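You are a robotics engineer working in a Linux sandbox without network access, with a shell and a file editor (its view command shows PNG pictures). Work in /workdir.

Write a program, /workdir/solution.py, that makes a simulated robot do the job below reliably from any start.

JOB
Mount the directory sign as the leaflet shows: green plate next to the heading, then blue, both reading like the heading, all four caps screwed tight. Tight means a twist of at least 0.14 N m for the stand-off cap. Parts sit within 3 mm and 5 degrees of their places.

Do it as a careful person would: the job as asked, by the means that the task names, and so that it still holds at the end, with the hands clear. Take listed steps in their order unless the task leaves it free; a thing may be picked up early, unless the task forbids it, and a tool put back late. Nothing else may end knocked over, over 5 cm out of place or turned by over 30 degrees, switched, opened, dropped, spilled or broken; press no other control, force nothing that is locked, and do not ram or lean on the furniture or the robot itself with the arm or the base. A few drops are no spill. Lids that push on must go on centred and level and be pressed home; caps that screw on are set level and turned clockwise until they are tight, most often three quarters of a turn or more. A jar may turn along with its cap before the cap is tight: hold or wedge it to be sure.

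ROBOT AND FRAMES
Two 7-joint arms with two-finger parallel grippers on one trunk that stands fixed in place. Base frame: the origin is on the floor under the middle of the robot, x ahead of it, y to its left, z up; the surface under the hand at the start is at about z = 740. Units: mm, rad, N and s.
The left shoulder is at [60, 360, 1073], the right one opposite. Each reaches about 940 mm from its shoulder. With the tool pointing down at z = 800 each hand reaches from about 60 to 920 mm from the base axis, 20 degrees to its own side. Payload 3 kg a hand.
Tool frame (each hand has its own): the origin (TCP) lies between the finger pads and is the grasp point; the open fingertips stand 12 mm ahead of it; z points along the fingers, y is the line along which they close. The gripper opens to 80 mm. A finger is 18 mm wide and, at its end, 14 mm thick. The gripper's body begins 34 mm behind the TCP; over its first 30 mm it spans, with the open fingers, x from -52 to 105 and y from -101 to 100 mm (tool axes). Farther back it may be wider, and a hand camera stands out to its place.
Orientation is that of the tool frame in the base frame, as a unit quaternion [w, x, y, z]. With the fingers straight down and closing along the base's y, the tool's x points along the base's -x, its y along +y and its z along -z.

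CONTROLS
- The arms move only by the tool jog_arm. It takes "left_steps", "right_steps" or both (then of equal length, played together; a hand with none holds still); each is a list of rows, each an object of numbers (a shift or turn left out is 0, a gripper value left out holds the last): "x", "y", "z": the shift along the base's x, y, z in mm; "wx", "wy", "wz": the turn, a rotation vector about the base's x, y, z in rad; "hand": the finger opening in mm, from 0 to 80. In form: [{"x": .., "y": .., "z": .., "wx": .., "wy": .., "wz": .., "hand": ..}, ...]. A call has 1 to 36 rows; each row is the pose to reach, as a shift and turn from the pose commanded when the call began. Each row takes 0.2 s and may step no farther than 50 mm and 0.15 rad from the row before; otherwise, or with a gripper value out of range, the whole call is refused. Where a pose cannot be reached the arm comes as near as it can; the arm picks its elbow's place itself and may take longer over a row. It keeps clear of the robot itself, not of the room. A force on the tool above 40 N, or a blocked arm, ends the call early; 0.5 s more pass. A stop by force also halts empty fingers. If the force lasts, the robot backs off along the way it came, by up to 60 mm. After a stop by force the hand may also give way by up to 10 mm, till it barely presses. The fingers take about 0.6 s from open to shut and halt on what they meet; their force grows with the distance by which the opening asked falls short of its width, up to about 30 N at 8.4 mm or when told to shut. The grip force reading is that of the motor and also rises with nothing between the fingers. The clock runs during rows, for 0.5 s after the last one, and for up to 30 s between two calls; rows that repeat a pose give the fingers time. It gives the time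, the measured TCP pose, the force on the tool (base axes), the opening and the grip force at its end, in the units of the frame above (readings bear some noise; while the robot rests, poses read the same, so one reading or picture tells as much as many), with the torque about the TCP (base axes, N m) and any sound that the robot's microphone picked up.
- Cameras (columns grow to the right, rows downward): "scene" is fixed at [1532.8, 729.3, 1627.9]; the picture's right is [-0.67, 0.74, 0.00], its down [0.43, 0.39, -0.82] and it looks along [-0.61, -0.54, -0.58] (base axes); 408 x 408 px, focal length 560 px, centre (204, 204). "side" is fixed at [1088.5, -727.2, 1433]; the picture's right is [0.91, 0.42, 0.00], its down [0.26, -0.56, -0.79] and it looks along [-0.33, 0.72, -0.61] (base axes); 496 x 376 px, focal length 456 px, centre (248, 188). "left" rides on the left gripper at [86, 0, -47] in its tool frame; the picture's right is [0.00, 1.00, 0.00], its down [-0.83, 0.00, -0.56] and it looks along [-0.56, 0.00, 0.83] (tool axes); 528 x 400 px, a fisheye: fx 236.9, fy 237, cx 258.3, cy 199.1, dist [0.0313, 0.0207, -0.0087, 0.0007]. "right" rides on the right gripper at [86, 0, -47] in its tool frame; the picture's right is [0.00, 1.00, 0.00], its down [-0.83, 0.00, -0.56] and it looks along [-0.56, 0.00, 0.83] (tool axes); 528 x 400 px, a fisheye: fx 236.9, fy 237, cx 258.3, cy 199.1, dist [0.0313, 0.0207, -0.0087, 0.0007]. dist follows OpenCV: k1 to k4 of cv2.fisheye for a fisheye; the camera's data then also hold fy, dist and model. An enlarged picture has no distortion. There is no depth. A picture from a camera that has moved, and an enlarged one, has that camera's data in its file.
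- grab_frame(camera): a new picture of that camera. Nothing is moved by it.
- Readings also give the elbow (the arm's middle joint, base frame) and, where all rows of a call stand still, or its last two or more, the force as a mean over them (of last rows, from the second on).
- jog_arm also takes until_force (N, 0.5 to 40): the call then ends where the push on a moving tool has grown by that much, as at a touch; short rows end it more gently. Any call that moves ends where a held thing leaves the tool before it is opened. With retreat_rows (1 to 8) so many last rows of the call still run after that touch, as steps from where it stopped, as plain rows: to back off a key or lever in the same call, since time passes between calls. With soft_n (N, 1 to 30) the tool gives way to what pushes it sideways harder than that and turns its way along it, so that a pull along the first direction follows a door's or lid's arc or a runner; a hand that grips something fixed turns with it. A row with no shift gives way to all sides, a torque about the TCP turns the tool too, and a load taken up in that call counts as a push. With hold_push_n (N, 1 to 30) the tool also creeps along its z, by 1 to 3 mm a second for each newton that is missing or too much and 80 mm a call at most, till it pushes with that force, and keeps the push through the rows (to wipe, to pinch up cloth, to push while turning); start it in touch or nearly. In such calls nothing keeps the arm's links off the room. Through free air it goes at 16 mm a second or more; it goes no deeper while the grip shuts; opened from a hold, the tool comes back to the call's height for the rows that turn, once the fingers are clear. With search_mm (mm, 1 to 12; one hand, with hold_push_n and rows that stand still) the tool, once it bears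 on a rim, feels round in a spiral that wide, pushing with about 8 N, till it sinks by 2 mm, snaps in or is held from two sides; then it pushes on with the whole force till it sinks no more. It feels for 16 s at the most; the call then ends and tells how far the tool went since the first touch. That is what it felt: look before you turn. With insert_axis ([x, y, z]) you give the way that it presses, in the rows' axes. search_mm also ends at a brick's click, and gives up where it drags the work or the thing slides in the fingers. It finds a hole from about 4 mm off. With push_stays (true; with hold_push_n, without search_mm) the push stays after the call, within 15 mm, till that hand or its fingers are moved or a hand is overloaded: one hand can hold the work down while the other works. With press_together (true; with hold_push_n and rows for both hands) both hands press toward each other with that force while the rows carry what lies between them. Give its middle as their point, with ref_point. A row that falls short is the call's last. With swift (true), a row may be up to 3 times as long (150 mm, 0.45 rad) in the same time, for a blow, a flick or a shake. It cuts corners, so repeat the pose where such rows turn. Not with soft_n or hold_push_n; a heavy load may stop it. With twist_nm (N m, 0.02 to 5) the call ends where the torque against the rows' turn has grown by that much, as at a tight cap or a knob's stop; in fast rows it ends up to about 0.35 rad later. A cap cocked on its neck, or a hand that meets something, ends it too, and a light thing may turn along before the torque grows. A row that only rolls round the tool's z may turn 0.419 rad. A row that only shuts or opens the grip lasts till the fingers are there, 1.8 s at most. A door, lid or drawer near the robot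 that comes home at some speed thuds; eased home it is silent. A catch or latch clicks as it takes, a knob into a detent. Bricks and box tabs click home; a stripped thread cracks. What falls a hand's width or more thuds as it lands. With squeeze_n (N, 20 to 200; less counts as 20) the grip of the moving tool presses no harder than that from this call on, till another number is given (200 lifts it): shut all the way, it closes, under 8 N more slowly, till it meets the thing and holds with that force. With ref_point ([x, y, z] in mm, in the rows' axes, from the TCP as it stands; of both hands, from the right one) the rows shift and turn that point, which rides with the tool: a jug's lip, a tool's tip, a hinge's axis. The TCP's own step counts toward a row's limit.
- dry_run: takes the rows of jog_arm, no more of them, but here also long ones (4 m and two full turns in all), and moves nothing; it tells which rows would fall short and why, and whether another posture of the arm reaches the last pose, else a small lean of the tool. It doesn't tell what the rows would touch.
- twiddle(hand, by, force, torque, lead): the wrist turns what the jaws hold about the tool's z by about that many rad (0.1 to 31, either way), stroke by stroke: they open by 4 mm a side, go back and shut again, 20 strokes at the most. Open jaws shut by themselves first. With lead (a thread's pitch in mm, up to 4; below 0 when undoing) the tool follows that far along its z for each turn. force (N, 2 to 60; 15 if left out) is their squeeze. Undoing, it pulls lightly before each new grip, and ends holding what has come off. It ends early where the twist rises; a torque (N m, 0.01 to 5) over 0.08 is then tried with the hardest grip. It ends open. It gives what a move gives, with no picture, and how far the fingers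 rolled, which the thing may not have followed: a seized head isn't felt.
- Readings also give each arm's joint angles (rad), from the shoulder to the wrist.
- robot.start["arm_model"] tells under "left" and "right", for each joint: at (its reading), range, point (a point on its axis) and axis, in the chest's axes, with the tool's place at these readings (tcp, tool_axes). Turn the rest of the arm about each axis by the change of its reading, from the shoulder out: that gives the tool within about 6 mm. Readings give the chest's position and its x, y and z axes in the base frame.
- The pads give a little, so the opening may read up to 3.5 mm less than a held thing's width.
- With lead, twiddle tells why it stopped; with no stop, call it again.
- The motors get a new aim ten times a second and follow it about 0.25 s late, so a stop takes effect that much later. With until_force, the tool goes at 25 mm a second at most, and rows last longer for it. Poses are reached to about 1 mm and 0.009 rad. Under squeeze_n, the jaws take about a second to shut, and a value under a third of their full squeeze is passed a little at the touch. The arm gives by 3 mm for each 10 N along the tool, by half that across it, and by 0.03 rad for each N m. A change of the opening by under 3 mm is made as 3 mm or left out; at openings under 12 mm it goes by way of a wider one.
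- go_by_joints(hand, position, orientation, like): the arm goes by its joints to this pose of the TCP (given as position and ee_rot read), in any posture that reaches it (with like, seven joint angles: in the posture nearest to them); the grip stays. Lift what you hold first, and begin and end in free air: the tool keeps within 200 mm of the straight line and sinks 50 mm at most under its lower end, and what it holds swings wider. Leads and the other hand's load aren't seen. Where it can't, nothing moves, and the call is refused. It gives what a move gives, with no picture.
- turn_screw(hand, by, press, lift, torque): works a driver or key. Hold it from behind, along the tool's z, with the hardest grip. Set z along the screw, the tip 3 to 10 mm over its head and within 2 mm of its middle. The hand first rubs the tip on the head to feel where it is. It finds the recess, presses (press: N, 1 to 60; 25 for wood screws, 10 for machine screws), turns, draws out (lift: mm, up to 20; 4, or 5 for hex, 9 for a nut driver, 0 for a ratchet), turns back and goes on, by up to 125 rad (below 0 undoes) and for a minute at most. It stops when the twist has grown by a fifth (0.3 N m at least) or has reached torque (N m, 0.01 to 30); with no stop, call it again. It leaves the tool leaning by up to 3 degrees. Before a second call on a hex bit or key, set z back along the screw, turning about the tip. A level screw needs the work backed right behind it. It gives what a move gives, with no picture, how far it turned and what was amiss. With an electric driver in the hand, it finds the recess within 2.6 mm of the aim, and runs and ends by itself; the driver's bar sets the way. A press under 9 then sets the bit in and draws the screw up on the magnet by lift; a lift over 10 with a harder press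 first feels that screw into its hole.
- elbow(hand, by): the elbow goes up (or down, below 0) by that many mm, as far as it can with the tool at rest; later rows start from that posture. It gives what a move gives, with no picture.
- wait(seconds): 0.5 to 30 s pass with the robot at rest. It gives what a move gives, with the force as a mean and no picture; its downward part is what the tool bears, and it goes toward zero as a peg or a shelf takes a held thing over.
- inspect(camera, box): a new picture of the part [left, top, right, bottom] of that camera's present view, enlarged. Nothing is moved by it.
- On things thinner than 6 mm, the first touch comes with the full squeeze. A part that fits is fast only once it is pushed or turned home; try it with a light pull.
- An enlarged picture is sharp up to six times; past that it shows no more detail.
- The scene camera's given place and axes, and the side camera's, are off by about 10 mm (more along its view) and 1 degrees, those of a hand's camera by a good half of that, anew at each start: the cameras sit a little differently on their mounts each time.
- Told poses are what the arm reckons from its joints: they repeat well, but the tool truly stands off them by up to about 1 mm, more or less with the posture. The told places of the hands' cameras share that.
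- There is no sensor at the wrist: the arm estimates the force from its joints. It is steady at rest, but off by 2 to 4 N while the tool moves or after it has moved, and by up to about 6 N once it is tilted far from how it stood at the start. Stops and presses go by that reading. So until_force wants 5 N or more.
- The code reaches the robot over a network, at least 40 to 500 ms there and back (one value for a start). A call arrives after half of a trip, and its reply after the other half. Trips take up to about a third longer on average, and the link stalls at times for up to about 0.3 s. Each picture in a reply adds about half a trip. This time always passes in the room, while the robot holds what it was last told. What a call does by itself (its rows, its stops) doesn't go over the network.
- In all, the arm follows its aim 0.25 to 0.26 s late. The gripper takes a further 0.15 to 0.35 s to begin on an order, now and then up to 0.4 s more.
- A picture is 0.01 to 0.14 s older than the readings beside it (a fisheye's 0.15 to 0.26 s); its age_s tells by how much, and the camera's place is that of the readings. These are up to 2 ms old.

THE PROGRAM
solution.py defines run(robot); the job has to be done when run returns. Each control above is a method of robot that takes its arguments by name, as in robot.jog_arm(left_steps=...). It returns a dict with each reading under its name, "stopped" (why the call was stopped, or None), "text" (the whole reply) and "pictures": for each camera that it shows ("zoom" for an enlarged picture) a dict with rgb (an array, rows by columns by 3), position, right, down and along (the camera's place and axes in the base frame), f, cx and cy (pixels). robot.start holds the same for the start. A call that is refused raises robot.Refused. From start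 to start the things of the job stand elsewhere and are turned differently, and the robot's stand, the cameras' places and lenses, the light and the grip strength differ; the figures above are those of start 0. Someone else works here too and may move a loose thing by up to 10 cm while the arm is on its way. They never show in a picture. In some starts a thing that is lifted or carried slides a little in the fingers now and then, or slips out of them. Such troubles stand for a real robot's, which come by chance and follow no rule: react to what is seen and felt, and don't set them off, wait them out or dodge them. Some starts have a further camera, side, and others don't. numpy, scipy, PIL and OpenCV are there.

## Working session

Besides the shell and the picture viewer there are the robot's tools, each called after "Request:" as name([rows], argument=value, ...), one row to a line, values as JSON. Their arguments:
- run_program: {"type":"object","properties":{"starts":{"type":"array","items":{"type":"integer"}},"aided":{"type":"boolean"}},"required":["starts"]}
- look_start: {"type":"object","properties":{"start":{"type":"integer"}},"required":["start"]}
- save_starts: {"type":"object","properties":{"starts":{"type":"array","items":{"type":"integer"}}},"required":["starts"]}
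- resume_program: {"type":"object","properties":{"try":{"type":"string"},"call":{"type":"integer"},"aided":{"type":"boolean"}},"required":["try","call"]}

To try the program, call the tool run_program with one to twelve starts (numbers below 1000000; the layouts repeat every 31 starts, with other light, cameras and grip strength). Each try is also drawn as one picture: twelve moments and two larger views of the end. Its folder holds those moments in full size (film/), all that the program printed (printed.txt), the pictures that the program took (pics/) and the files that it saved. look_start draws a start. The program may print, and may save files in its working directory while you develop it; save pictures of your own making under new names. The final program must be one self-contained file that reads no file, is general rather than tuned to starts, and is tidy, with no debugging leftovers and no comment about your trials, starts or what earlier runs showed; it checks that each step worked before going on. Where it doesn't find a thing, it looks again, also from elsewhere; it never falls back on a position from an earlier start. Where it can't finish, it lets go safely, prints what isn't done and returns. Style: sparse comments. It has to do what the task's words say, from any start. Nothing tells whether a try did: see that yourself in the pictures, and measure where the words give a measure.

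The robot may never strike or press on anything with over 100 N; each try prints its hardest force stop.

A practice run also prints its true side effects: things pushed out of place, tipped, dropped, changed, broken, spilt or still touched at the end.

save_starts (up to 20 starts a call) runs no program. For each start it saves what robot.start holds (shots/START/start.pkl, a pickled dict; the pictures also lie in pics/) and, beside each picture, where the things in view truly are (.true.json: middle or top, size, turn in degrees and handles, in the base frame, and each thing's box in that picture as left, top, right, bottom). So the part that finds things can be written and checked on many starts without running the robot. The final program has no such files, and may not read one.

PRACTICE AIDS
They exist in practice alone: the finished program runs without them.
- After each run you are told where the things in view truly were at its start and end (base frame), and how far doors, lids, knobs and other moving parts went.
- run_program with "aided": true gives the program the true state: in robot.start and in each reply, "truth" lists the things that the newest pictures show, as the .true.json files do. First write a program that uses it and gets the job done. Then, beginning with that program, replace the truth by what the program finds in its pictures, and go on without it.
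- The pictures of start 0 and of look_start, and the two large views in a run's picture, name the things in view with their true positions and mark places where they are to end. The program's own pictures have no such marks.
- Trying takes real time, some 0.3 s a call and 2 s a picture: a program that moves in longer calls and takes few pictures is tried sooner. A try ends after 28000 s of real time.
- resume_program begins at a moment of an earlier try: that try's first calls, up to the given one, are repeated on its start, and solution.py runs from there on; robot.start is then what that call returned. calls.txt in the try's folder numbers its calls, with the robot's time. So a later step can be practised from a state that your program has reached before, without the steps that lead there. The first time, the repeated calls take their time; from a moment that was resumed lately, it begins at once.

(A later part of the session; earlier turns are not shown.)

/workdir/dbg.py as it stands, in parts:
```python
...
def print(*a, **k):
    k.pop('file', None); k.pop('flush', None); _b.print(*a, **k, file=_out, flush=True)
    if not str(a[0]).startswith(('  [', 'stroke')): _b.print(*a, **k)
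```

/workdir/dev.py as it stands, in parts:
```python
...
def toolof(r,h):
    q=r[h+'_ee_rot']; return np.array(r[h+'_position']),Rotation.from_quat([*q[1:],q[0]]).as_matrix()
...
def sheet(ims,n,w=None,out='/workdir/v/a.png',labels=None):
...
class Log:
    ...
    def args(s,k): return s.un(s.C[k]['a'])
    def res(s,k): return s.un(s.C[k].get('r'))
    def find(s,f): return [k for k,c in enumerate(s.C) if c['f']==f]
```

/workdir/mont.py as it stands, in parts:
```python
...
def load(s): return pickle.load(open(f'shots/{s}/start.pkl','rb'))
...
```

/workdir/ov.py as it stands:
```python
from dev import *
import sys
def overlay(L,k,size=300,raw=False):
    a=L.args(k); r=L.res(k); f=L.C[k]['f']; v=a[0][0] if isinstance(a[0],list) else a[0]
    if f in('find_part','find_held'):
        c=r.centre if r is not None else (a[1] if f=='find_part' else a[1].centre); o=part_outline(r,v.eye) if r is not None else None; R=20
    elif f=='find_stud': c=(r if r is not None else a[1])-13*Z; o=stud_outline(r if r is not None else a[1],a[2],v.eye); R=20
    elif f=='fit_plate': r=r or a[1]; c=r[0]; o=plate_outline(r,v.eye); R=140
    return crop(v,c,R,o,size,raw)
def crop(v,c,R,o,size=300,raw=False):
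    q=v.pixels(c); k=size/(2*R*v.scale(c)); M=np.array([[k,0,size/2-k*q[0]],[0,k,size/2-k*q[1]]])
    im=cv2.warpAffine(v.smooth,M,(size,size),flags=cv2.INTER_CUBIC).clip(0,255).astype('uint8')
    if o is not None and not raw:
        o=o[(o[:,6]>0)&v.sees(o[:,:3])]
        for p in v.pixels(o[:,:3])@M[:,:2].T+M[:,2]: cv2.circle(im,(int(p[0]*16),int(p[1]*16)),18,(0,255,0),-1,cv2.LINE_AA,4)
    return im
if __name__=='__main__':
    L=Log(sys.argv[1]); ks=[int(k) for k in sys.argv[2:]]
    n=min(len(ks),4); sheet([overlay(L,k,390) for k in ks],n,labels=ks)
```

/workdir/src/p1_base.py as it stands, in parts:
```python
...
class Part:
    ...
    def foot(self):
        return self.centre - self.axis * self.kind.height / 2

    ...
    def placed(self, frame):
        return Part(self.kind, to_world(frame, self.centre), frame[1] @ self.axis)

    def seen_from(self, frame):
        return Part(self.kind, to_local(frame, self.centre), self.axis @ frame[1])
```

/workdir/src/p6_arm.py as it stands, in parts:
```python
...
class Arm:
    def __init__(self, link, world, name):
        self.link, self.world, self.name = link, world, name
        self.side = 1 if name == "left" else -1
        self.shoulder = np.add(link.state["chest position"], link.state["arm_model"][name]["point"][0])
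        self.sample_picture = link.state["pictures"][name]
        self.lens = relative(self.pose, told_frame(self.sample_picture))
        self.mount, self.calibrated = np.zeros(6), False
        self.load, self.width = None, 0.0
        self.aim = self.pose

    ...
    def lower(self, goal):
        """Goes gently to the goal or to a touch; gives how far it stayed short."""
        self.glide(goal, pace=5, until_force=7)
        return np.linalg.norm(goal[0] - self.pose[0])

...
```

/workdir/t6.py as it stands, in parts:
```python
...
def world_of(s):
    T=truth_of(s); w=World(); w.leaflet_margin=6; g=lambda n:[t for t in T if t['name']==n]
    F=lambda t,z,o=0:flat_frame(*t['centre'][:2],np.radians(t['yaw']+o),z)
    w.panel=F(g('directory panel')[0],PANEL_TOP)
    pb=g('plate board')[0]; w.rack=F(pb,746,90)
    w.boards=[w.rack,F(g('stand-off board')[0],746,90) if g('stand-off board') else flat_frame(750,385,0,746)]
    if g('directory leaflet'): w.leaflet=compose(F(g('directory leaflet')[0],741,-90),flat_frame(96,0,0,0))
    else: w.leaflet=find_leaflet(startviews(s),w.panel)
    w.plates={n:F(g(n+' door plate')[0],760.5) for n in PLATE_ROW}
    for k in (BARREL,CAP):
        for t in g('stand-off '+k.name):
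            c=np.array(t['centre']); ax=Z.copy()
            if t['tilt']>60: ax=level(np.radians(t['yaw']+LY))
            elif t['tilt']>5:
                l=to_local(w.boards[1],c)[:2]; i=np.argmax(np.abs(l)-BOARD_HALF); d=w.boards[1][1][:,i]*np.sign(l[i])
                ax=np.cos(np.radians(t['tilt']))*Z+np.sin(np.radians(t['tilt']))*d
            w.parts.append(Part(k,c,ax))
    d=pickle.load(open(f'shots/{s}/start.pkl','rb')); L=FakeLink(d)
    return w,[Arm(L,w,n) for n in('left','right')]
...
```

Request:
run_program(starts=[3,1,0,8], aided=true)

```text
start 3: the program ran to its end; ended at 650 s after 331 calls; force stops 0; side effects: none; picture: runs/015_start3/film.png
truly, at the start (base frame, mm): directory panel middle [619.0, 92.0, 764.0], turned -4.0 degrees; stand-off barrel middle [592.0, -240.0, 756.0], turned 17.0 degrees; stand-off barrel middle [663.0, -123.0, 756.0], turned -114.0 degrees; stand-off barrel middle [707.0, -192.0, 756.0], turned -54.0 degrees; stand-off barrel middle [656.0, -238.0, 756.0], turned -58.0 degrees; green door plate middle [650.0, 327.0, 760.0], turned 0.0 degrees; blue door plate middle [650.0, 423.0, 760.0], turned 0.0 degrees; stand-off cap middle [569.0, -125.0, 753.0], turned 125.0 degrees; stand-off cap middle [442.0, -177.0, 747.0], turned 101.0 degrees; stand-off cap middle [615.0, -121.0, 753.0], turned 58.0 degrees; stand-off cap middle [596.0, -178.0, 753.0], turned 137.0 degrees; plate board middle [650.0, 375.0, 749.0], turned -90.0 degrees; stand-off board middle [650.0, -235.0, 743.0], turned -90.0 degrees; directory leaflet middle [910.0, 70.0, 873.0], turned -90.0 degrees
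truly, at the end (base frame, mm): directory panel middle [619.0, 92.0, 764.0], turned -4.0 degrees; stand-off barrel middle [524.0, 44.0, 767.0], turned -3.0 degrees; stand-off barrel middle [729.0, 102.0, 767.0], turned -102.0 degrees; stand-off barrel middle [724.0, 27.0, 767.0], turned -50.0 degrees; stand-off barrel middle [514.0, 117.0, 767.0], turned -64.0 degrees; green door plate middle [650.0, 327.0, 760.0], turned 0.0 degrees; blue door plate middle [650.0, 423.0, 760.0], turned 0.0 degrees; stand-off cap middle [569.0, -125.0, 753.0], turned 125.0 degrees; stand-off cap middle [442.0, -177.0, 747.0], turned 101.0 degrees; stand-off cap middle [615.0, -121.0, 753.0], turned 58.0 degrees; stand-off cap middle [596.0, -178.0, 753.0], turned 136.0 degrees; printed yellow t-shirt middle [621.0, 613.0, 772.0], its own corners (two of the hem, then the upper outer ends) [[625.0, 534.0, 741.0], [617.0, 606.0, 741.0], [719.0, 662.0, 741.0], [544.0, 558.0, 741.0]], the middle of its top edge [643.0, 697.0, 745.0], 20% lying open; plate board middle [650.0, 375.0, 749.0], turned -90.0 degrees
Trouble in mounting a barrel: what was held has slipped out.
Trouble in mounting a barrel: no barrel can be reached.
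Trouble in mounting a barrel: no barrel can be reached.
Trouble in mounting a barrel: no barrel can be reached.
Trouble in mounting a barrel: no barrel can be reached.
Gave up mounting a barrel.
Not done: 1 barrels not mounted, 4 caps not tight, the green plate not mounted, the blue plate not mounted.

start 1: the program ran to its end; ended at 1295 s after 696 calls; force stops 0; side effects: none; picture: runs/015_start1/film.png
truly, at the start (base frame, mm): directory panel middle [632.0, -9.0, 764.0], turned -92.0 degrees; stand-off barrel middle [625.0, -263.0, 756.0], turned 179.0 degrees; stand-off barrel middle [810.0, -324.0, 753.0], turned -140.0 degrees; stand-off barrel middle [774.0, -275.0, 756.0], turned -14.0 degrees; stand-off barrel middle [681.0, -376.0, 756.0], turned 14.0 degrees; green door plate middle [650.0, 227.0, 760.0], turned 0.0 degrees; blue door plate middle [650.0, 323.0, 760.0], turned 0.0 degrees; stand-off cap middle [412.0, -226.0, 747.0], turned -158.0 degrees; stand-off cap middle [355.0, -242.0, 747.0], turned -92.0 degrees; stand-off cap middle [619.0, -213.0, 753.0], turned -17.0 degrees; stand-off cap middle [605.0, -335.0, 753.0], turned -90.0 degrees; stand-off board middle [650.0, -335.0, 743.0], turned -90.0 degrees; plate board middle [650.0, 275.0, 749.0], turned -90.0 degrees
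truly, at the end (base frame, mm): directory panel middle [627.0, -8.0, 764.0], turned -92.0 degrees; stand-off barrel middle [649.0, 100.0, 767.0], turned -162.0 degrees; stand-off barrel middle [566.0, -114.0, 767.0], turned -143.0 degrees; stand-off barrel middle [573.0, 102.0, 767.0], turned 1.0 degrees; stand-off barrel middle [642.0, -117.0, 767.0], turned 9.0 degrees; green door plate middle [646.0, -9.0, 779.0], turned -92.0 degrees; blue door plate middle [570.0, -6.0, 779.0], turned -92.0 degrees; stand-off cap middle [565.0, -114.0, 789.0], turned 91.0 degrees; stand-off cap middle [641.0, -117.0, 789.0], turned -102.0 degrees; stand-off cap middle [649.0, 99.0, 789.0], turned -29.0 degrees; stand-off cap middle [573.0, 102.0, 789.0], turned -88.0 degrees; printed yellow t-shirt middle [621.0, 513.0, 772.0], its own corners (two of the hem, then the upper outer ends) [[625.0, 434.0, 741.0], [617.0, 506.0, 741.0], [719.0, 562.0, 741.0], [544.0, 458.0, 741.0]], the middle of its top edge [643.0, 597.0, 745.0], 20% lying open; stand-off board middle [650.0, -335.0, 743.0], turned -90.0 degrees
Trouble in mounting a barrel: what was held has slipped out.
Trouble in mounting a barrel: no barrel can be reached.
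Trouble in setting a cap on: the left arm has no free way.
Putting down: the cap is not to be seen between the fingers.
Trouble in setting a cap on: what was held has slipped out.
Trouble in setting a cap on: what was held has slipped out.
The sign is mounted.

start 0: the program ran to its end; ended at 1025 s after 607 calls; force stops 0; side effects: none; picture: runs/015_start0/film.png
truly, at the start (base frame, mm): directory panel middle [662.0, -22.0, 764.0], turned 85.0 degrees; stand-off barrel middle [524.0, 340.0, 756.0], turned 65.0 degrees; stand-off barrel middle [632.0, 139.0, 749.0], turned -5.0 degrees; stand-off barrel middle [662.0, 267.0, 756.0], turned -81.0 degrees; stand-off barrel middle [763.0, 151.0, 753.0], turned -177.0 degrees; green door plate middle [654.0, -270.0, 760.0], turned -178.0 degrees; blue door plate middle [658.0, -366.0, 760.0], turned -178.0 degrees; stand-off cap middle [858.0, 197.0, 747.0], turned 45.0 degrees; stand-off cap middle [854.0, 269.0, 747.0], turned -27.0 degrees; stand-off cap middle [724.0, 200.0, 753.0], turned -8.0 degrees; stand-off cap middle [698.0, 286.0, 753.0], turned 91.0 degrees; stand-off board middle [653.0, 285.0, 743.0], turned 91.0 degrees; directory leaflet middle [381.0, 14.0, 873.0], turned 91.0 degrees; plate board middle [656.0, -318.0, 749.0], turned 92.0 degrees
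truly, at the end (base frame, mm): 
Trouble in mounting the green plate: what was held has slipped out.
Trouble in setting a cap on: what was held has slipped out.
Trouble in setting a cap on: no cap can be reached.
Trouble in setting a cap on: no cap can be reached.
Trouble in setting a cap on: no cap can be reached.
Gave up setting a cap on.
Not done: 1 caps not tight.

start 8: the program ran to its end; ended at 1231 s after 624 calls; force stops 1, the hardest at 76 N; side effects: none; picture: runs/015_start8/film.png
truly, at the start (base frame, mm): directory panel middle [551.0, 67.0, 764.0], turned -92.0 degrees; stand-off barrel middle [747.0, -112.0, 756.0], turned 104.0 degrees; stand-off barrel middle [796.0, -296.0, 756.0], turned 55.0 degrees; stand-off barrel middle [684.0, -289.0, 756.0], turned -139.0 degrees; stand-off barrel middle [792.0, -203.0, 756.0], turned 87.0 degrees; green door plate middle [643.0, 312.0, 760.0], turned 0.0 degrees; blue door plate middle [643.0, 408.0, 760.0], turned 0.0 degrees; stand-off cap middle [567.0, -123.0, 753.0], turned -19.0 degrees; stand-off cap middle [412.0, -172.0, 747.0], turned 105.0 degrees; stand-off cap middle [605.0, -165.0, 753.0], turned -90.0 degrees; stand-off cap middle [605.0, -235.0, 753.0], turned -90.0 degrees; stand-off board middle [650.0, -235.0, 743.0], turned -90.0 degrees; plate board middle [643.0, 360.0, 749.0], turned -90.0 degrees
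truly, at the end (base frame, mm): directory panel middle [545.0, 63.0, 764.0], turned -90.0 degrees; stand-off barrel middle [563.0, 171.0, 767.0], turned 108.0 degrees; stand-off barrel middle [487.0, -45.0, 767.0], turned 50.0 degrees; stand-off barrel middle [563.0, -45.0, 767.0], turned -137.0 degrees; stand-off barrel middle [488.0, 171.0, 767.0], turned 83.0 degrees; green door plate middle [564.0, 62.0, 779.0], turned -90.0 degrees; blue door plate middle [487.0, 63.0, 779.0], turned -91.0 degrees; stand-off cap middle [563.0, -46.0, 789.0], turned 53.0 degrees; stand-off cap middle [564.0, 170.0, 789.0], turned 88.0 degrees; stand-off cap middle [488.0, 171.0, 789.0], turned -100.0 degrees; stand-off cap middle [487.0, -45.0, 789.0], turned -78.0 degrees; printed yellow t-shirt middle [621.0, 613.0, 772.0], its own corners (two of the hem, then the upper outer ends) [[625.0, 534.0, 741.0], [617.0, 606.0, 741.0], [719.0, 662.0, 741.0], [544.0, 558.0, 741.0]], the middle of its top edge [643.0, 697.0, 745.0], 20% lying open; plate board middle [643.0, 360.0, 749.0], turned -90.0 degrees
Trouble in mounting a barrel: it is not seen to be done.
Trouble in mounting a barrel: the right arm was stopped on its way.
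The sign is mounted.
```

```bash
cd /workdir; cat > tr <<'E'
#!/bin/sh
# tr RUN PATTERN BEFORE AFTER
grep -v "find_plate\|turn_to\|find_boards\|find_leaf\|^left\|^right\|EXTRA\|find_blobs\|fit_plate \[[0-9]*," runs/$1/trace.txt | sed 's/ ([0-9.]*s)$//; s/  */ /g; s/\[ /[/g' | grep -B${3:-6} -A${4:-2} -- "$2" | cut -c1-${5:-170}
E
chmod +x tr; ./tr 015_start8 Trouble 9 3
```

```text
 [51 t111] #22 find_part [25] barrel [747.5 -112.04 756. ] tilt 0.0 m 0.79 err [0.5 -0.04 0. ] tilt 0 yaw 104.0
 [53 t116] #23 find_part [26] barrel [747.65 -112.14 756. ] tilt 0.0 m 0.84 err [0.65 -0.14 0. ] tilt 0 yaw 104.0
 [55 t120] lower short 0.6 right [747.6 -112.4 761.8] yaw 0.26 F [-0.5 0.9 1.9] op 29.0 g 0.1
 [56 t122] grip right [747.8 -111.6 761.7] yaw 0.26 F [-0.6 0.1 1.8] op 18.2 g 30.7
 [59 t127] #24 find_held [27] barrel [572.38 173.24 816.16] tilt 0.2 m 0.89 err [0.38 -0.76 0.16] tilt 0 yaw 108.0
 [59 t127] #25 find_stud [27] [573.27 174.02 788.8 ] shift [0.47 0.63 0. ] m 0.70
 [61 t130] lower short 33.1 right [574.1 174.2 803.3] yaw 0.34 F [0.9 0. 1.8] op 18.2 g 30.9
 [62 t145] feel_in short -0.1 right [564.5 174. 772.1] yaw 0.34 F [1.2 -8.8 10.7] op 18.5 g 31.0
 [65 t148] sees_on_stud barrel 0 False panel [553.19 66.38 756.8 ]
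Trouble in mounting a barrel: it is not seen to be done.
 [80 t172] #26 find_panel [29, 30, 31, 32, 33, 34] [548.26 64.53 756.8 ] yaw -89.73 tilt 0.0 err [2.26 -0.47 -7.2 ] tilt 0 yaw -90.0
 [82 t192] #38 find_part [35] None
 [85 t199] #39 find_part [36] cap [567.59 -123.52 753. ] tilt 0.0 m 0.87 err [0.59 -0.52 0. ] tilt 0 yaw -19.0
--
 [94 t212] #45 find_part [42] barrel [792.45 -203.36 756. ] tilt 0.0 m 0.74 err [0.45 -0.36 0. ] tilt 0 yaw 87.0
 [96 t217] #46 find_part [43] None
 [99 t226] #47 find_part [44] None
 [102 t235] #48 find_part [45] None
 [105 t243] #49 find_part [46] None
 [107 t251] #50 find_part [47] None
 [111 t261] #51 find_part [48] None
 [114 t267] #52 find_part [49] None
 [116 t273] STOP stopped in row 7 (right hand): the force on the tool passed its limit at 76 N (the readings are from
Trouble in mounting a barrel: the right arm was stopped on its way.
 [131 t296] #53 find_panel [50, 51, 52, 53, 54, 55] [547.2 64.56 756.8 ] yaw -89.52 tilt 0.0 err [1.2 -0.44 -7.2 ] tilt 0 yaw -90.0
 [134 t320] #65 find_part [56] cap [567.49 -123.37 753. ] tilt 0.0 m 0.87 err [0.49 -0.37 0. ] tilt 0 yaw -19.0
 [135 t320] #66 find_part [57] cap [605.28 -165.39 753. ] tilt 0.0 m 0.87 err [0.28 -0.39 0. ] tilt 0 yaw -90.0
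```

```bash
cd /workdir && ./tr 015_start8 ^stroke 0 0 230 | head -36; ./tr 015_start1 ^stroke 0 0 230 | head -20
```

```text
stroke 4.5 5.5 False -0.01 0.09 -0.14 [564.7 171.9 799.8] 20.6 31.0 [-0.6 2.6 2.4] err [1.34 -0.43 -2.2 ] tilt 0 yaw 130.0 err [1.01 -0.37 -7.2 ] tilt 0 yaw -90.0
--
stroke 4.5 10.0 False 0.02 -0.06 -0.01 [563.7 171.3 798.3] 21.0 31.2 [-0.3 0.7 1.1] err [0.34 -0.43 -1.2 ] tilt 0 yaw -125.0 err [0.01 -0.37 -7.2 ] tilt 0 yaw -90.0
--
stroke 4.5 14.5 False -0.09 0.1 0.12 [563.5 171.5 798.2] 21.0 30.1 [0.4 2.4 1.3] err [0.34 -0.43 -1.2 ] tilt 0 yaw -23.0 err [0.01 -0.37 -7.2 ] tilt 0 yaw -90.0
--
stroke 3.02 17.5 True -0.13 0.03 0.01 [563.8 171.1 797.7] 21.3 30.2 [-0.3 2.4 0.2] err [0.34 -0.43 -0.2 ] tilt 0 yaw 165.0 err [0.01 -0.37 -7.2 ] tilt 0 yaw -90.0
--
stroke 1.12 18.6 True -0.07 0.09 0.05 [564.5 171.4 796.6] 21.0 29.5 [-0.5 2.9 -0.3] err [0.34 -0.43 -0.2 ] tilt 0 yaw 106.0 err [0.01 -0.37 -7.2 ] tilt 0 yaw -90.0
--
stroke 0.93 19.6 True -0.1 -0.12 -0.12 [563.5 171.6 797. ] 21.0 30.6 [0.5 0.5 2.2] err [0.34 -0.43 -0.2 ] tilt 0 yaw 88.0 err [0.01 -0.37 -7.2 ] tilt 0 yaw -90.0
--
stroke 0.24 19.8 True -0.01 0.19 0.1 [564.1 171.3 796.9] 21.0 29.2 [-1.4 3.6 1.2] err [0.34 -0.43 -0.2 ] tilt 0 yaw 88.0 err [0.01 -0.37 -7.2 ] tilt 0 yaw -90.0
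--
stroke 0.3 20.1 True -0.02 0.13 0.04 [564. 171.3 796.7] 21.0 30.3 [-0.1 2.2 1.9] err [0.34 -0.43 -0.2 ] tilt 0 yaw 88.0 err [0.01 -0.37 -7.2 ] tilt 0 yaw -90.0
--
stroke 0.13 20.2 True -0.29 -0.25 0.0 [564.6 171.4 796. ] 21.0 30.1 [0.9 1.9 2.6] err [0.34 -0.43 -0.2 ] tilt 0 yaw 88.0 err [0.01 -0.37 -7.2 ] tilt 0 yaw -90.0
--
stroke 0.19 20.4 True -0.06 -0.13 -0.16 [563.7 171.5 796.1] 21.0 29.2 [0.3 1.8 2. ] err [0.34 -0.43 -0.2 ] tilt 0 yaw 90.0 err [0.01 -0.37 -7.2 ] tilt 0 yaw -90.0
--
stroke 0.21 20.6 True -0.13 -0.07 -0.04 [564.5 172.3 797.5] 21.0 29.8 [-0.6 2.5 -0.1] err [0.34 -0.43 -0.2 ] tilt 0 yaw 88.0 err [0.01 -0.37 -7.2 ] tilt 0 yaw -90.0
--
stroke 0.22 20.9 True -0.03 -0.13 -0.16 [564. 171. 797.2] 21.0 29.1 [1.1 2.9 1. ] err [0.34 -0.43 -0.2 ] tilt 0 yaw 88.0 err [0.01 -0.37 -7.2 ] tilt 0 yaw -90.0
--
stroke 0.3 21.2 True -0.03 -0.17 -0.13 [563.9 171.2 797.4] 21.0 30.1 [-1. 1.4 0.6] err [0.34 -0.43 -0.2 ] tilt 0 yaw 88.0 err [0.01 -0.37 -7.2 ] tilt 0 yaw -90.0
--
stroke 0.25 21.4 True 0.0 0.0 -0.05 [563.3 171. 797.7] 21.0 29.4 [-0.1 1.8 1.7] err [0.34 -0.43 -0.2 ] tilt 0 yaw 88.0 err [0.01 -0.37 -7.2 ] tilt 0 yaw -90.0
--
stroke 0.96 2.0 True -0.03 0.01 0.0 [490.7 171.8 799.7] 20.6 30.9 [-1.9 3.1 1.2] err [-0.08 0.18 -3.2 ] tilt 0 yaw 147.0 err [0.58 0.01 -7.2 ] tilt 0 yaw -90.0
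--
stroke 4.51 6.5 False 0.04 0.13 0.08 [489.4 171.8 799.6] 21.3 30.8 [0.2 1.6 0.1] err [-0.08 0.18 -2.2 ] tilt 0 yaw -111.0 err [0.58 0.01 -7.2 ] tilt 0 yaw -90.0
--
stroke 4.5 11.0 False -0.09 0.0 0.04 [489.3 172.1 798.8] 21.0 30.9 [0.7 1.1 1.4] err [-0.08 0.18 -1.2 ] tilt 0 yaw -10.0 err [0.58 0.01 -7.2 ] tilt 0 yaw -90.0
--
stroke 4.5 15.5 False -0.07 -0.18 -0.09 [489.5 172.3 797.2] 20.6 30.3 [0.5 1.7 1.1] err [-0.08 -0.82 -0.2 ] tilt 0 yaw 91.0 err [0.58 0.01 -7.2 ] tilt 0 yaw -91.0
--
stroke 4.5 5.5 False 0.13 -0.03 -0.03 [650.7 97.4 798.6] 21.2 25.7 [-0.5 0.6 1.6] err [1.15 0.19 -2.2 ] tilt 0 yaw 11.0 err [-0.53 0.87 -7.2 ] tilt 0 yaw -91.0
--
stroke 4.51 10.0 False -0.04 -0.05 -0.05 [651.1 97.6 797.9] 21.4 25.7 [-1.6 1.1 0.3] err [0.15 0.19 -1.2 ] tilt 0 yaw 113.0 err [-0.53 0.87 -7.2 ] tilt 0 yaw -91.0
--
stroke 1.51 11.5 True -0.18 -0.17 -0.19 [650.9 97.1 798.7] 21.2 26.2 [-2.4 1.7 1. ] err [0.15 0.19 -1.2 ] tilt 0 yaw 26.0 err [-0.53 0.87 -7.2 ] tilt 0 yaw -91.0
--
stroke 1.04 12.6 True -0.16 -0.11 -0.13 [651. 97.1 797.9] 20.9 25.8 [-1. 1.6 1.8] err [0.15 0.19 -1.2 ] tilt 0 yaw -33.0 err [-0.53 0.87 -7.2 ] tilt 0 yaw -91.0
--
stroke 2.42 15.0 True -0.13 -0.03 -0.04 [651. 96.8 797.7] 21.2 26.4 [-1.4 1. 1.4] err [0.15 0.19 -1.2 ] tilt 0 yaw -171.0 err [-1.53 0.87 -7.2 ] tilt 0 yaw -91.0
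--
stroke 0.32 15.3 True -0.24 -0.05 -0.05 [650.7 96.8 797.7] 21.2 25.9 [-1.4 0.5 1.2] err [0.15 0.19 -0.2 ] tilt 0 yaw 170.0 err [-0.53 0.87 -7.2 ] tilt 0 yaw -91.0
--
stroke 3.63 18.9 True 0.01 0.04 -0.04 [650.9 96.7 797.1] 20.9 26.2 [-1. 0.2 -0.2] err [0.15 0.19 -0.2 ] tilt 0 yaw -27.0 err [-1.53 0.87 -7.2 ] tilt 0 yaw -91.0
--
stroke 0.36 19.3 True -0.15 -0.12 -0.13 [650.8 97. 796.9] 21.2 25.9 [-2.1 1.7 1. ] err [0.15 0.19 -0.2 ] tilt 0 yaw -25.0 err [-1.53 0.87 -7.2 ] tilt 0 yaw -91.0
--
stroke 0.41 19.7 True -0.07 -0.1 -0.18 [652.2 97.2 797.3] 21.4 26.0 [-1.4 0.5 1.8] err [0.15 0.19 -0.2 ] tilt 0 yaw -28.0 err [-1.53 0.87 -7.2 ] tilt 0 yaw -91.0
--
stroke 0.43 20.1 True -0.29 -0.17 -0.24 [651.1 96.7 797.3] 21.2 25.7 [-1.7 1. 1.1] err [0.15 0.19 -0.2 ] tilt 0 yaw -28.0 err [-1.53 0.87 -7.2 ] tilt 0 yaw -91.0
--
```

```bash
cd /workdir && grep -h "STOP" runs/015_start8/trace.txt | head -3; cat > t12.py <<'E'
from ov import *
L=Log('015_start8')
for i in range(110,118):
    c,k,r=L.R[i]; print(i+1,c,{a:(len(b),b[-1]) if isinstance(b,list) and isinstance(b[0],dict) else b for a,b in k.items()}, r.get('right_position'),r.get('right_elbow'),r.get('right_joint angles'))
print(L.R[115][2]['text'])
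print(L.res(37))
for k in range(46,53): print(L.args(k)[1])
print([t for t in L.V[49]['truth'] if 'stand-off' not in t['name']])
sheet([overlay(L,25,390),L.V[28]['pic']['rgb'],L.V[47]['pic']['rgb'],L.V[49]['pic']['rgb'],L.V[32]['pic']['rgb'],L.V[34]['pic']['rgb']],3)
E
python3 t12.py | cut -c1-900
```

```text
  [116 t273] STOP stopped in row 7 (right hand): the force on the tool passed its limit at 76 N (the readings are from
  [268 t592] STOP stopped in row 3 (left hand): it sank and bears again, or is held from two sides; the commanded pose
  [358 t755] STOP stopped in row 3 (left hand): it sank and bears again, or is held from two sides; the commanded pose
111 inspect {'camera': 'right', 'box': [222, 111, 310, 199]} None None None
112 jog_arm {'right_steps': (9, {'x': -77.0, 'y': -109.94999999999999, 'z': 190.0, 'wx': 0.0004999960494532614, 'wy': 0.0009999920989065235, 'wz': -0.0059429426348322255})} [419.4, -449.7, 1090.2] [-34.0, -323.0, 1383.9] [-0.318, -0.569, 0.068, 2.573, 0.035, 1.138, -0.278]
113 jog_arm {'left_steps': (9, {'x': 149.075, 'y': 59.07499999999999, 'z': -190.0, 'wx': -0.0010121224171185815, 'wy': 0.0004752444868739238, 'wz': 0.04930683173829409})} [419.9, -449.7, 1090.2] [-34.0, -323.0, 1383.9] [-0.318, -0.569, 0.068, 2.571, 0.035, 1.138, -0.278]
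114 inspect {'camera': 'left', 'box': [222, 106, 310, 194]} None None None
115 jog_arm {'left_steps': (9, {'x': -149.04999999999995, 'y': -58.94999999999999, 'z': 190.0, 'wx': 0.0004999057275975003, 'wy': 0.000499905727597491, 'wz': -0.04897782261783717})} [419.8, -449.6, 1090.2] [-34.0, -323.0, 1383.9] [-0.318, -0.569, 0.068, 2.571, 0.035, 1.138, -0.278]
116 jog_arm {'right_steps': (9, {'x': 23.149999999999977, 'y': -163.075, 'z': -190.04999999999995, 'wx': 0.0009810718749848153, 'wy': -0.0005367212038600428, 'wz': -0.07439633773456401})} [438.1, -578.7, 941.5] [95.8, -385.0, 1396.9] [-0.426, -0.124, -0.098, 2.588, -0.033, 0.674, -0.438]
117 jog_arm {'right_steps': (1, {'x': 0.0, 'y': 0.0, 'z': 0.0, 'wx': 0.0, 'wy': 0.0, 'wz': 0.0, 'hand': 80.0})} [438.3, -578.4, 941.5] [97.1, -385.9, 1397.1] [-0.422, -0.119, -0.103, 2.585, -0.014, 0.679, -0.457]
118 jog_arm {'right_steps': (1, {'x': 0.1488817541038543, 'y': 0.205047058601167, 'z': 4.999960062806053, 'wx': 0.008950430931393952, 'wy': -0.0017565145766231945, 'wz': 0.002994467682673321})} [437.9, -578.4, 946.2] [93.0, -385.1, 1396.8] [-0.422, -0.129, -0.106, 2.58, -0.002, 0.695, -0.469]
t: 272.7
left_position: [420.1, 449.1, 1089.5]
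left_ee_rot: [-0.001, 0.001, 1.0, -0.002]
left_ft_force: [0.5, 1.0, 2.5]
left_torque: [-0.14, 0.32, 0.02]
left_opening: 80.1
left_grip_force: 0.1
left_joint angles: [0.037, -0.585, -0.253, 2.571, -0.148, 1.147, -0.115]
left_elbow: [-47.0, 385.0, 1380.9]
right_position: [438.1, -578.7, 941.5]
right_ee_rot: [-0.001, 0.03, 1.0, -0.004]
right_ft_force: [0.6, -0.3, 0.9]
right_torque: [0.14, 0.1, -0.01]
right_opening: 80.1
right_grip_force: 0.1
right_joint angles: [-0.426, -0.124, -0.098, 2.588, -0.033, 0.674, -0.438]
right_elbow: [95.8, -385.0, 1396.9]
right joints allow a turn about the tool's z of: [2.443, -3.142]
chest position: [0.3, -0.5, 1073.1]
chest axes: [[1.0, 0.0, -0.0002], [0.0, 1.0, 0.0005], [0.0002, -0.0005, 1.0]]
stops so far: 1, the hardest at 76 N
stopped in row 7 (right hand): the force on the tool passed its limit at 76 N (the readings are from after the stop); the commanded pose is now the measured one
[array([ 410., -175.,  753.]), array([ 602., -238.,  753.]), array([ 605., -169.,  753.]), array([ 683., -292.,  753.]), array([ 791., -205.,  753.]), array([ 788., -295.,  753.]), array([ 566., -127.,  753.]), array([527., 533., 753.]), array([ 857., -136.,  753.]), array([803., 254., 753.]), array([ 779., -355.,  753.]), array([659., 542., 753.]), array([ 833., -139.,  753.]), array([ 782., -124.,  753.]), array([ 497., -340.,  753.]), array([569., 509., 753.]), array([ 443., -613.,  753.]), array([ 506., -121.,  753.]), array([ 506., -235.,  753.]), array([ 809., -307.,  753.]), array([848., 299., 753.]), array([1007.,  323.,  753.])]
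[ 857. -136.  753.]
[803. 254. 753.]
[ 779. -355.  753.]
[659. 542. 753.]
[ 782. -124.  753.]
[ 497. -340.  753.]
[569. 509. 753.]
[{'name': 'directory panel', 'centre': [546.0, 65.0, 764.0], 'size': [280.0, 196.0, 49.0], 'yaw': -90.0, 'tilt': 0, 'foot_top_z': [740.0, 789.0]}, {'name': 'green door plate', 'centre': [643.0, 312.0, 760.0], 'size': [250.0, 54.0, 5.0], 'yaw': 0.0, 'tilt': 0, 'foot_top_z': [758.0, 763.0]}, {'name': 'blue door plate', 'centre': [643.0, 408.0, 760.0], 'size': [250.0, 54.0, 5.0], 'yaw': 0.0, 'tilt': 0, 'foot_top_z': [758.0, 763.0]}, {'name': 'printed yellow t-shirt', 'centre': [621.0, 613.0, 772.0], 'corners': [[665.0, 712.0, 742.0], [521.0, 542.0, 744.0], [570.0, 512.0, 744.0], [738.0, 660.0, 748.0]], 'top_z': 851.0, 'own_corners': [[625.0, 534.0, 741.0], [617.0, 606.0, 741.0], [719.0, 662.0, 741.0], [544.0, 558.0, 741.0]], 'lies_open': 0.2, 'neck': [643.0, 697.0, 745.0]}, {'name': 'plate board', 'centre': [643.0, 360.0, 749.0], 'size': [250.0, 300.0, 18.0], 'yaw': -90.0, 'tilt': 0, 'foot_
```

View /workdir/v/a.png

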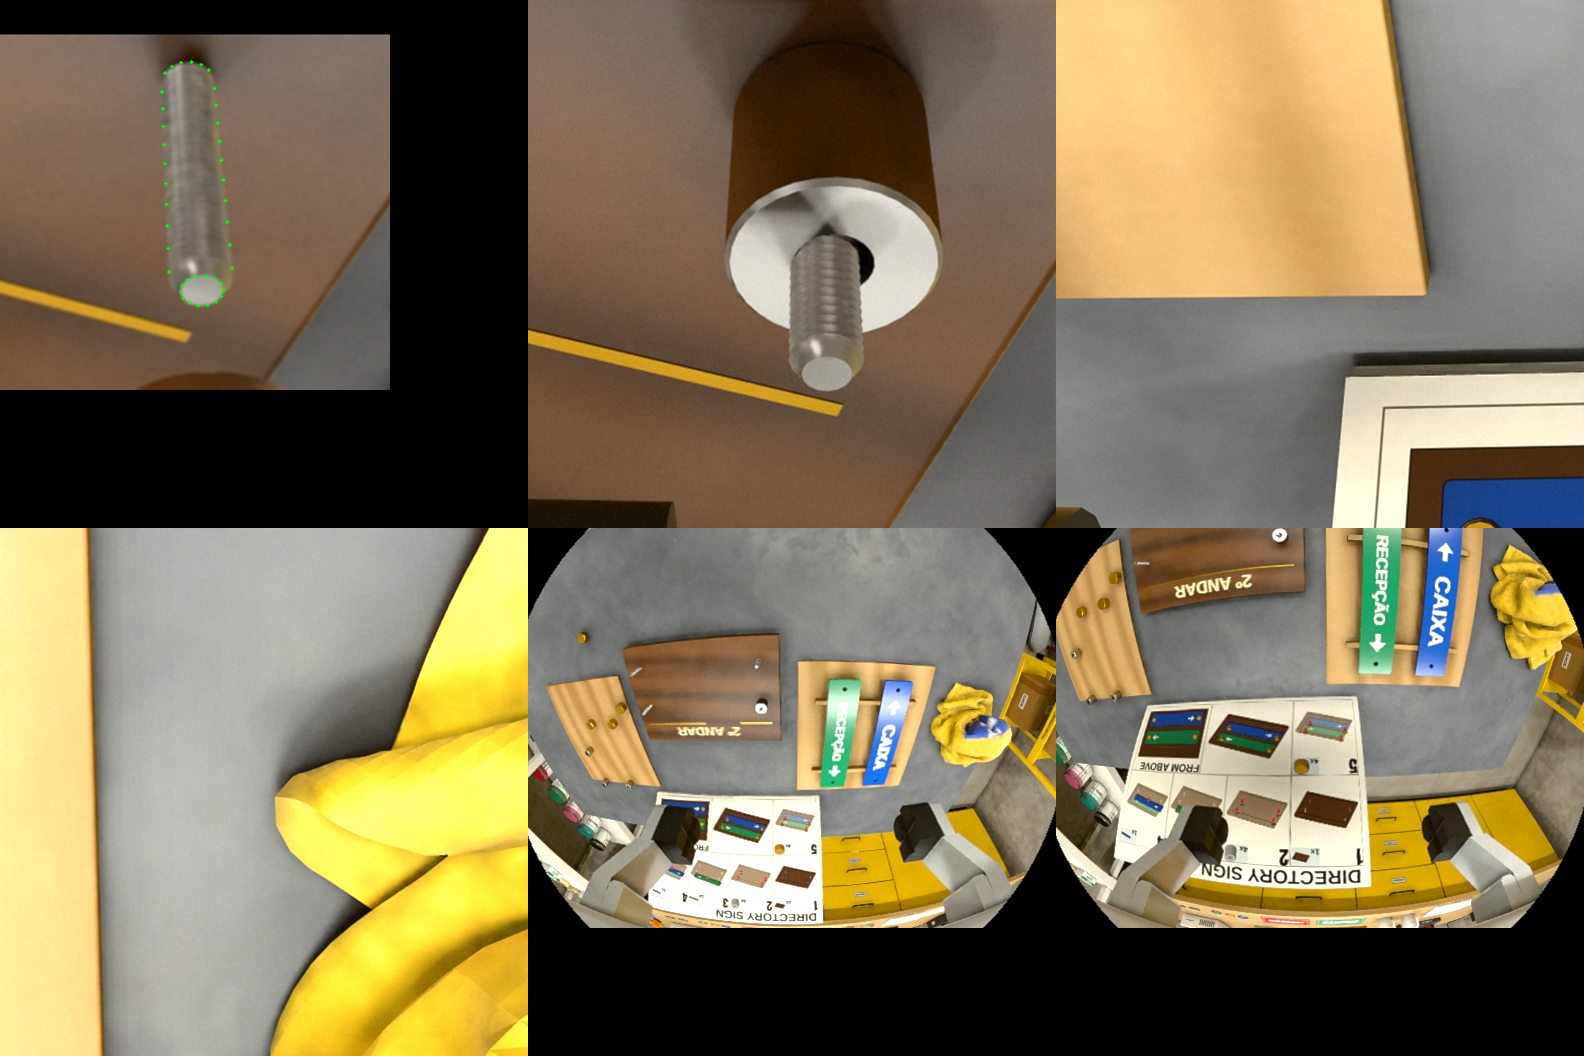

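```bash
cd /workdir && cat > t13.py <<'E'
from ov import *
ims=[]
for s in (8,1,3,0,5,24):
    d=pickle.load(open(f'shots/{s}/start.pkl','rb'))['pictures']
    ims+=[d['right']['rgb']]
L=Log('015_start8'); ims+=[L.V[i]['pic']['rgb'] for i in (3,0)]
L=Log('015_start0'); ims+=[L.V[i]['pic']['rgb'] for i in (0,3)]
L=Log('015_start1'); ims+=[L.V[i]['pic']['rgb'] for i in (0,3)]
sheet(ims,4,420)
for name in ('015_start8','015_start1','015_start0','015_start3'):
    L=Log(name)
    for k in L.find('find_stud'):
        if L.C[k-1]['f']!='find_held' or 'r' not in L.C[k]: continue
        n=L.C[k]['call']; c,kw,r=L.R[n+1]
        if 'until_force' not in kw: continue
        h=[a for a in kw if a.endswith('steps')][0][:-6]; v=L.args(k)[0]; held=L.res(k-1).seen_from(v.tool); tip=L.res(k)
        T=toolof(r,h); p=held.placed(T); hit=p.foot[2]>786.5
        T0=toolof(L.R[n][2],h)
        nxt=L.R[n+2][2]; went=[x for a,x in nxt.items() if 'went' in a]
        print(name[4:],k,held.kind.name,h,'HIT' if hit else '   ',f'z {p.foot[2]:.1f} hover',((held.placed(T0).foot-tip)@T[1])[:2],'end',((p.foot-tip)@T[1])[:2],'went',went and (np.array(went[0])@T[1])[:2],'held',held.centre)
E
python3 t13.py
```

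```text
start8 25 barrel right HIT z 787.9 hover [-0.34 -0.4 ] end [ 0.16 -0.58] went [9.37 2.91] held [ 0.93 -0.48  5.44]
start8 88 barrel right     z 756.3 hover [0.   0.12] end [-0.16  0.43] went [] held [ 0.15 -0.3   6.8 ]
start8 91 barrel right     z 757.0 hover [0.01 0.02] end [-0.5   0.14] went [] held [ 0.26 -0.36  5.11]
start8 94 barrel right     z 757.2 hover [0.13 0.57] end [0.41 0.55] went [] held [ 0.57 -0.19  4.76]
start8 103 cap left HIT z 787.4 hover [0.08 0.08] end [-0.42  0.19] went [-1.45 -1.1 ] held [-2.09  0.7   9.75]
start8 106 cap left HIT z 787.1 hover [-0.73  0.18] end [-0.52 -0.06] went [-2.63  0.24] held [-2.67 -0.96  9.71]
start8 109 cap left HIT z 787.4 hover [-0.65  0.71] end [ 0.02 -0.27] went [-2.92 -1.84] held [-3.34  1.11  9.68]
start8 112 cap right HIT z 787.5 hover [-0.41 -0.15] end [ 0.01 -0.18] went [-0.99  0.67] held [-1.64 -0.2   9.63]
start1 30 barrel right     z 757.1 hover [ 0.14 -0.33] end [0.43 0.41] went [] held [0.8  0.21 5.06]
start1 55 barrel right     z 757.2 hover [-0.09  0.27] end [-0.04  0.2 ] went [] held [0.64 0.4  5.  ]
start1 58 barrel right     z 757.1 hover [-0.04  0.49] end [-0.07 -0.11] went [] held [0.65 0.18 4.86]
start1 82 barrel right     z 757.2 hover [ 0.21 -0.28] end [-0.28 -0.11] went [] held [0.38 0.28 4.68]
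start1 103 cap right     z 783.5 hover [-0.03 -0.19] end [-0.82  0.43] went [] held [-1.59  0.25 11.76]
start1 114 cap right     z 783.3 hover [0.21 0.38] end [-0.63 -0.15] went [] held [-1.77  0.27  9.79]
start1 117 cap left     z 783.6 hover [-0.29 -0.06] end [-0.7  0. ] went [] held [-1.96  1.44  8.95]
start1 126 cap right     z 783.7 hover [0.43 0.05] end [-0.45 -0.16] went [] held [-0.88  0.28  9.07]
start0 32 barrel right     z 757.0 hover [0.35 0.5 ] end [-0.2  -0.63] went [] held [-0.31  0.35  4.93]
start0 35 barrel left     z 756.7 hover [-0.01 -0.4 ] end [ 0.45 -0.52] went [] held [0.69 1.02 5.71]
start0 38 barrel left     z 757.3 hover [-0.55  0.19] end [-0.31  0.67] went [] held [-0.35  0.05  4.76]
start0 44 barrel left     z 756.9 hover [0.14 0.63] end [-0.26 -0.42] went [] held [-0.06  1.04  5.3 ]
start0 75 cap right HIT z 787.3 hover [-0.18 -0.07] end [-0.45 -0.05] went [ 0.82 -1.92] held [-1.51  0.28  9.16]
start0 78 cap left     z 784.1 hover [ 0.44 -0.24] end [-0.64  0.18] went [] held [-1.72  0.8   8.51]
start0 85 cap left HIT z 787.5 hover [-0.13 -0.19] end [-0.18 -0.14] went [-1.6  -0.06] held [-1.58  0.75  9.72]
start3 25 barrel left     z 757.1 hover [-0.27 -0.25] end [ 0.08 -0.65] went [] held [ 1.58 -1.27  5.57]
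start3 28 barrel right     z 757.2 hover [-0.37  0.34] end [-0.13  0.55] went [] held [ 0.57 -0.16  4.86]
start3 62 barrel right     z 756.8 hover [-0.04  0.35] end [-0.35  0.38] went [] held [ 0.34 -0.04  5.58]
```

View /workdir/v/a.png

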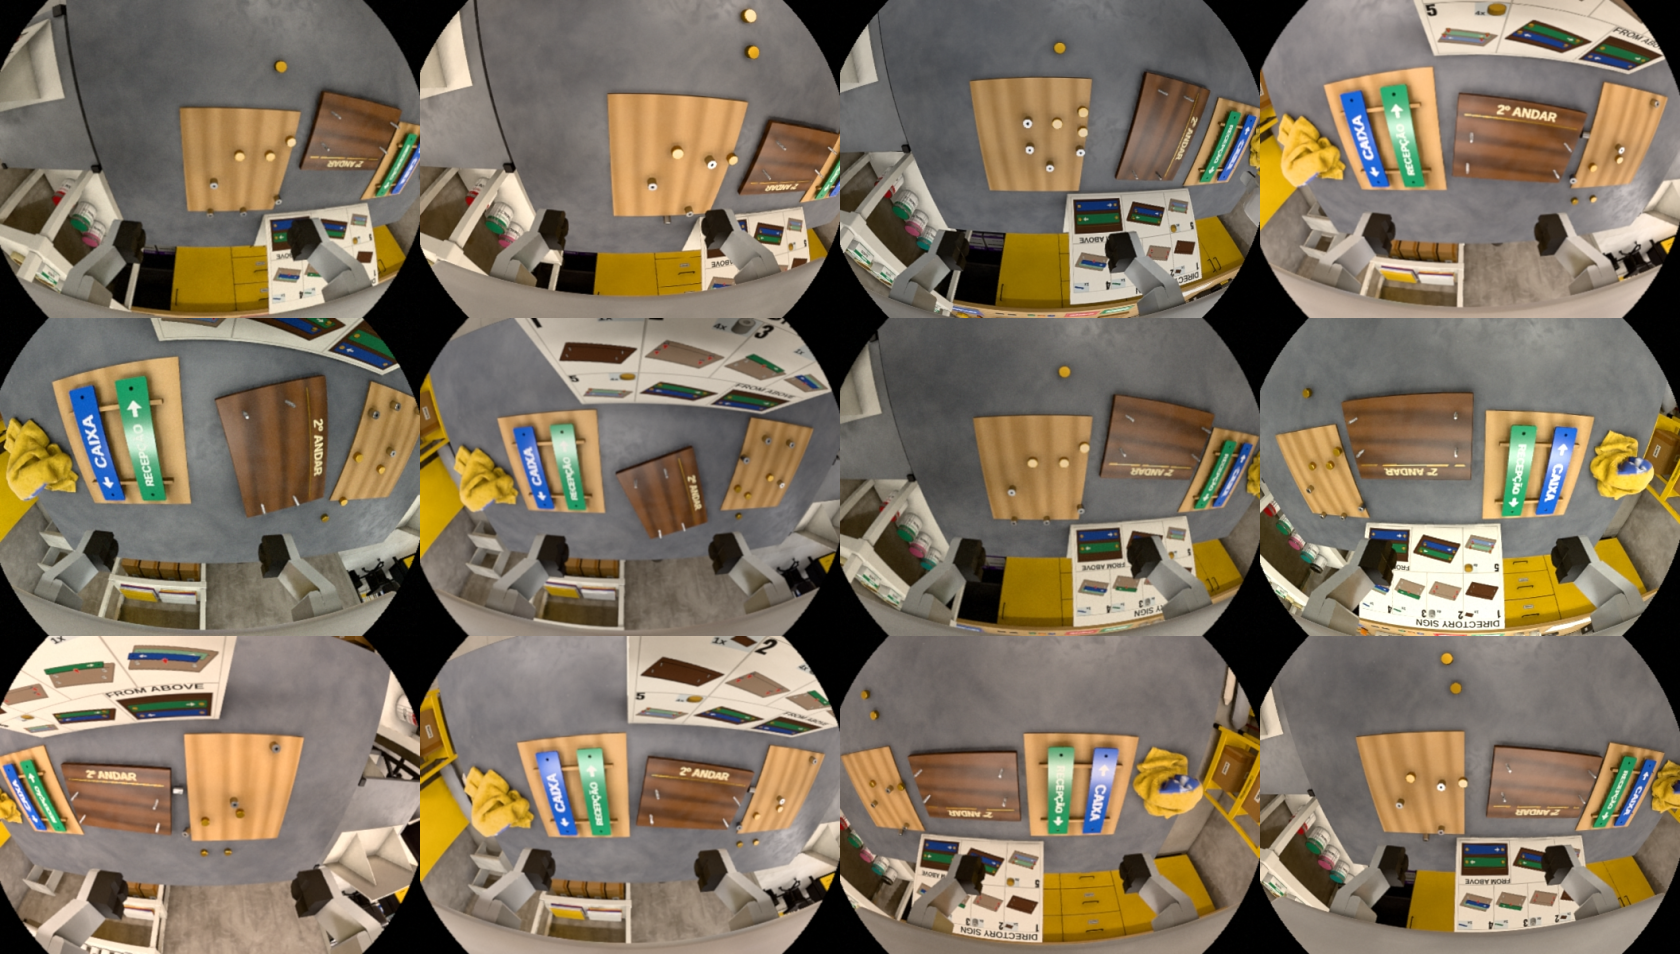

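```bash
cd /workdir && python3 - <<'E'
from ov import *
ims=[]
L=Log('015_start8')
for k in (102,103,105,106,108,109,101,104): print(k,L.C[k]['f']); ims.append(overlay(L,k,390))
sheet(ims,4)
E
```

```text
102 find_held
103 find_stud
105 find_held
106 find_stud
108 find_held
109 find_stud
101 find_part
104 find_part
```

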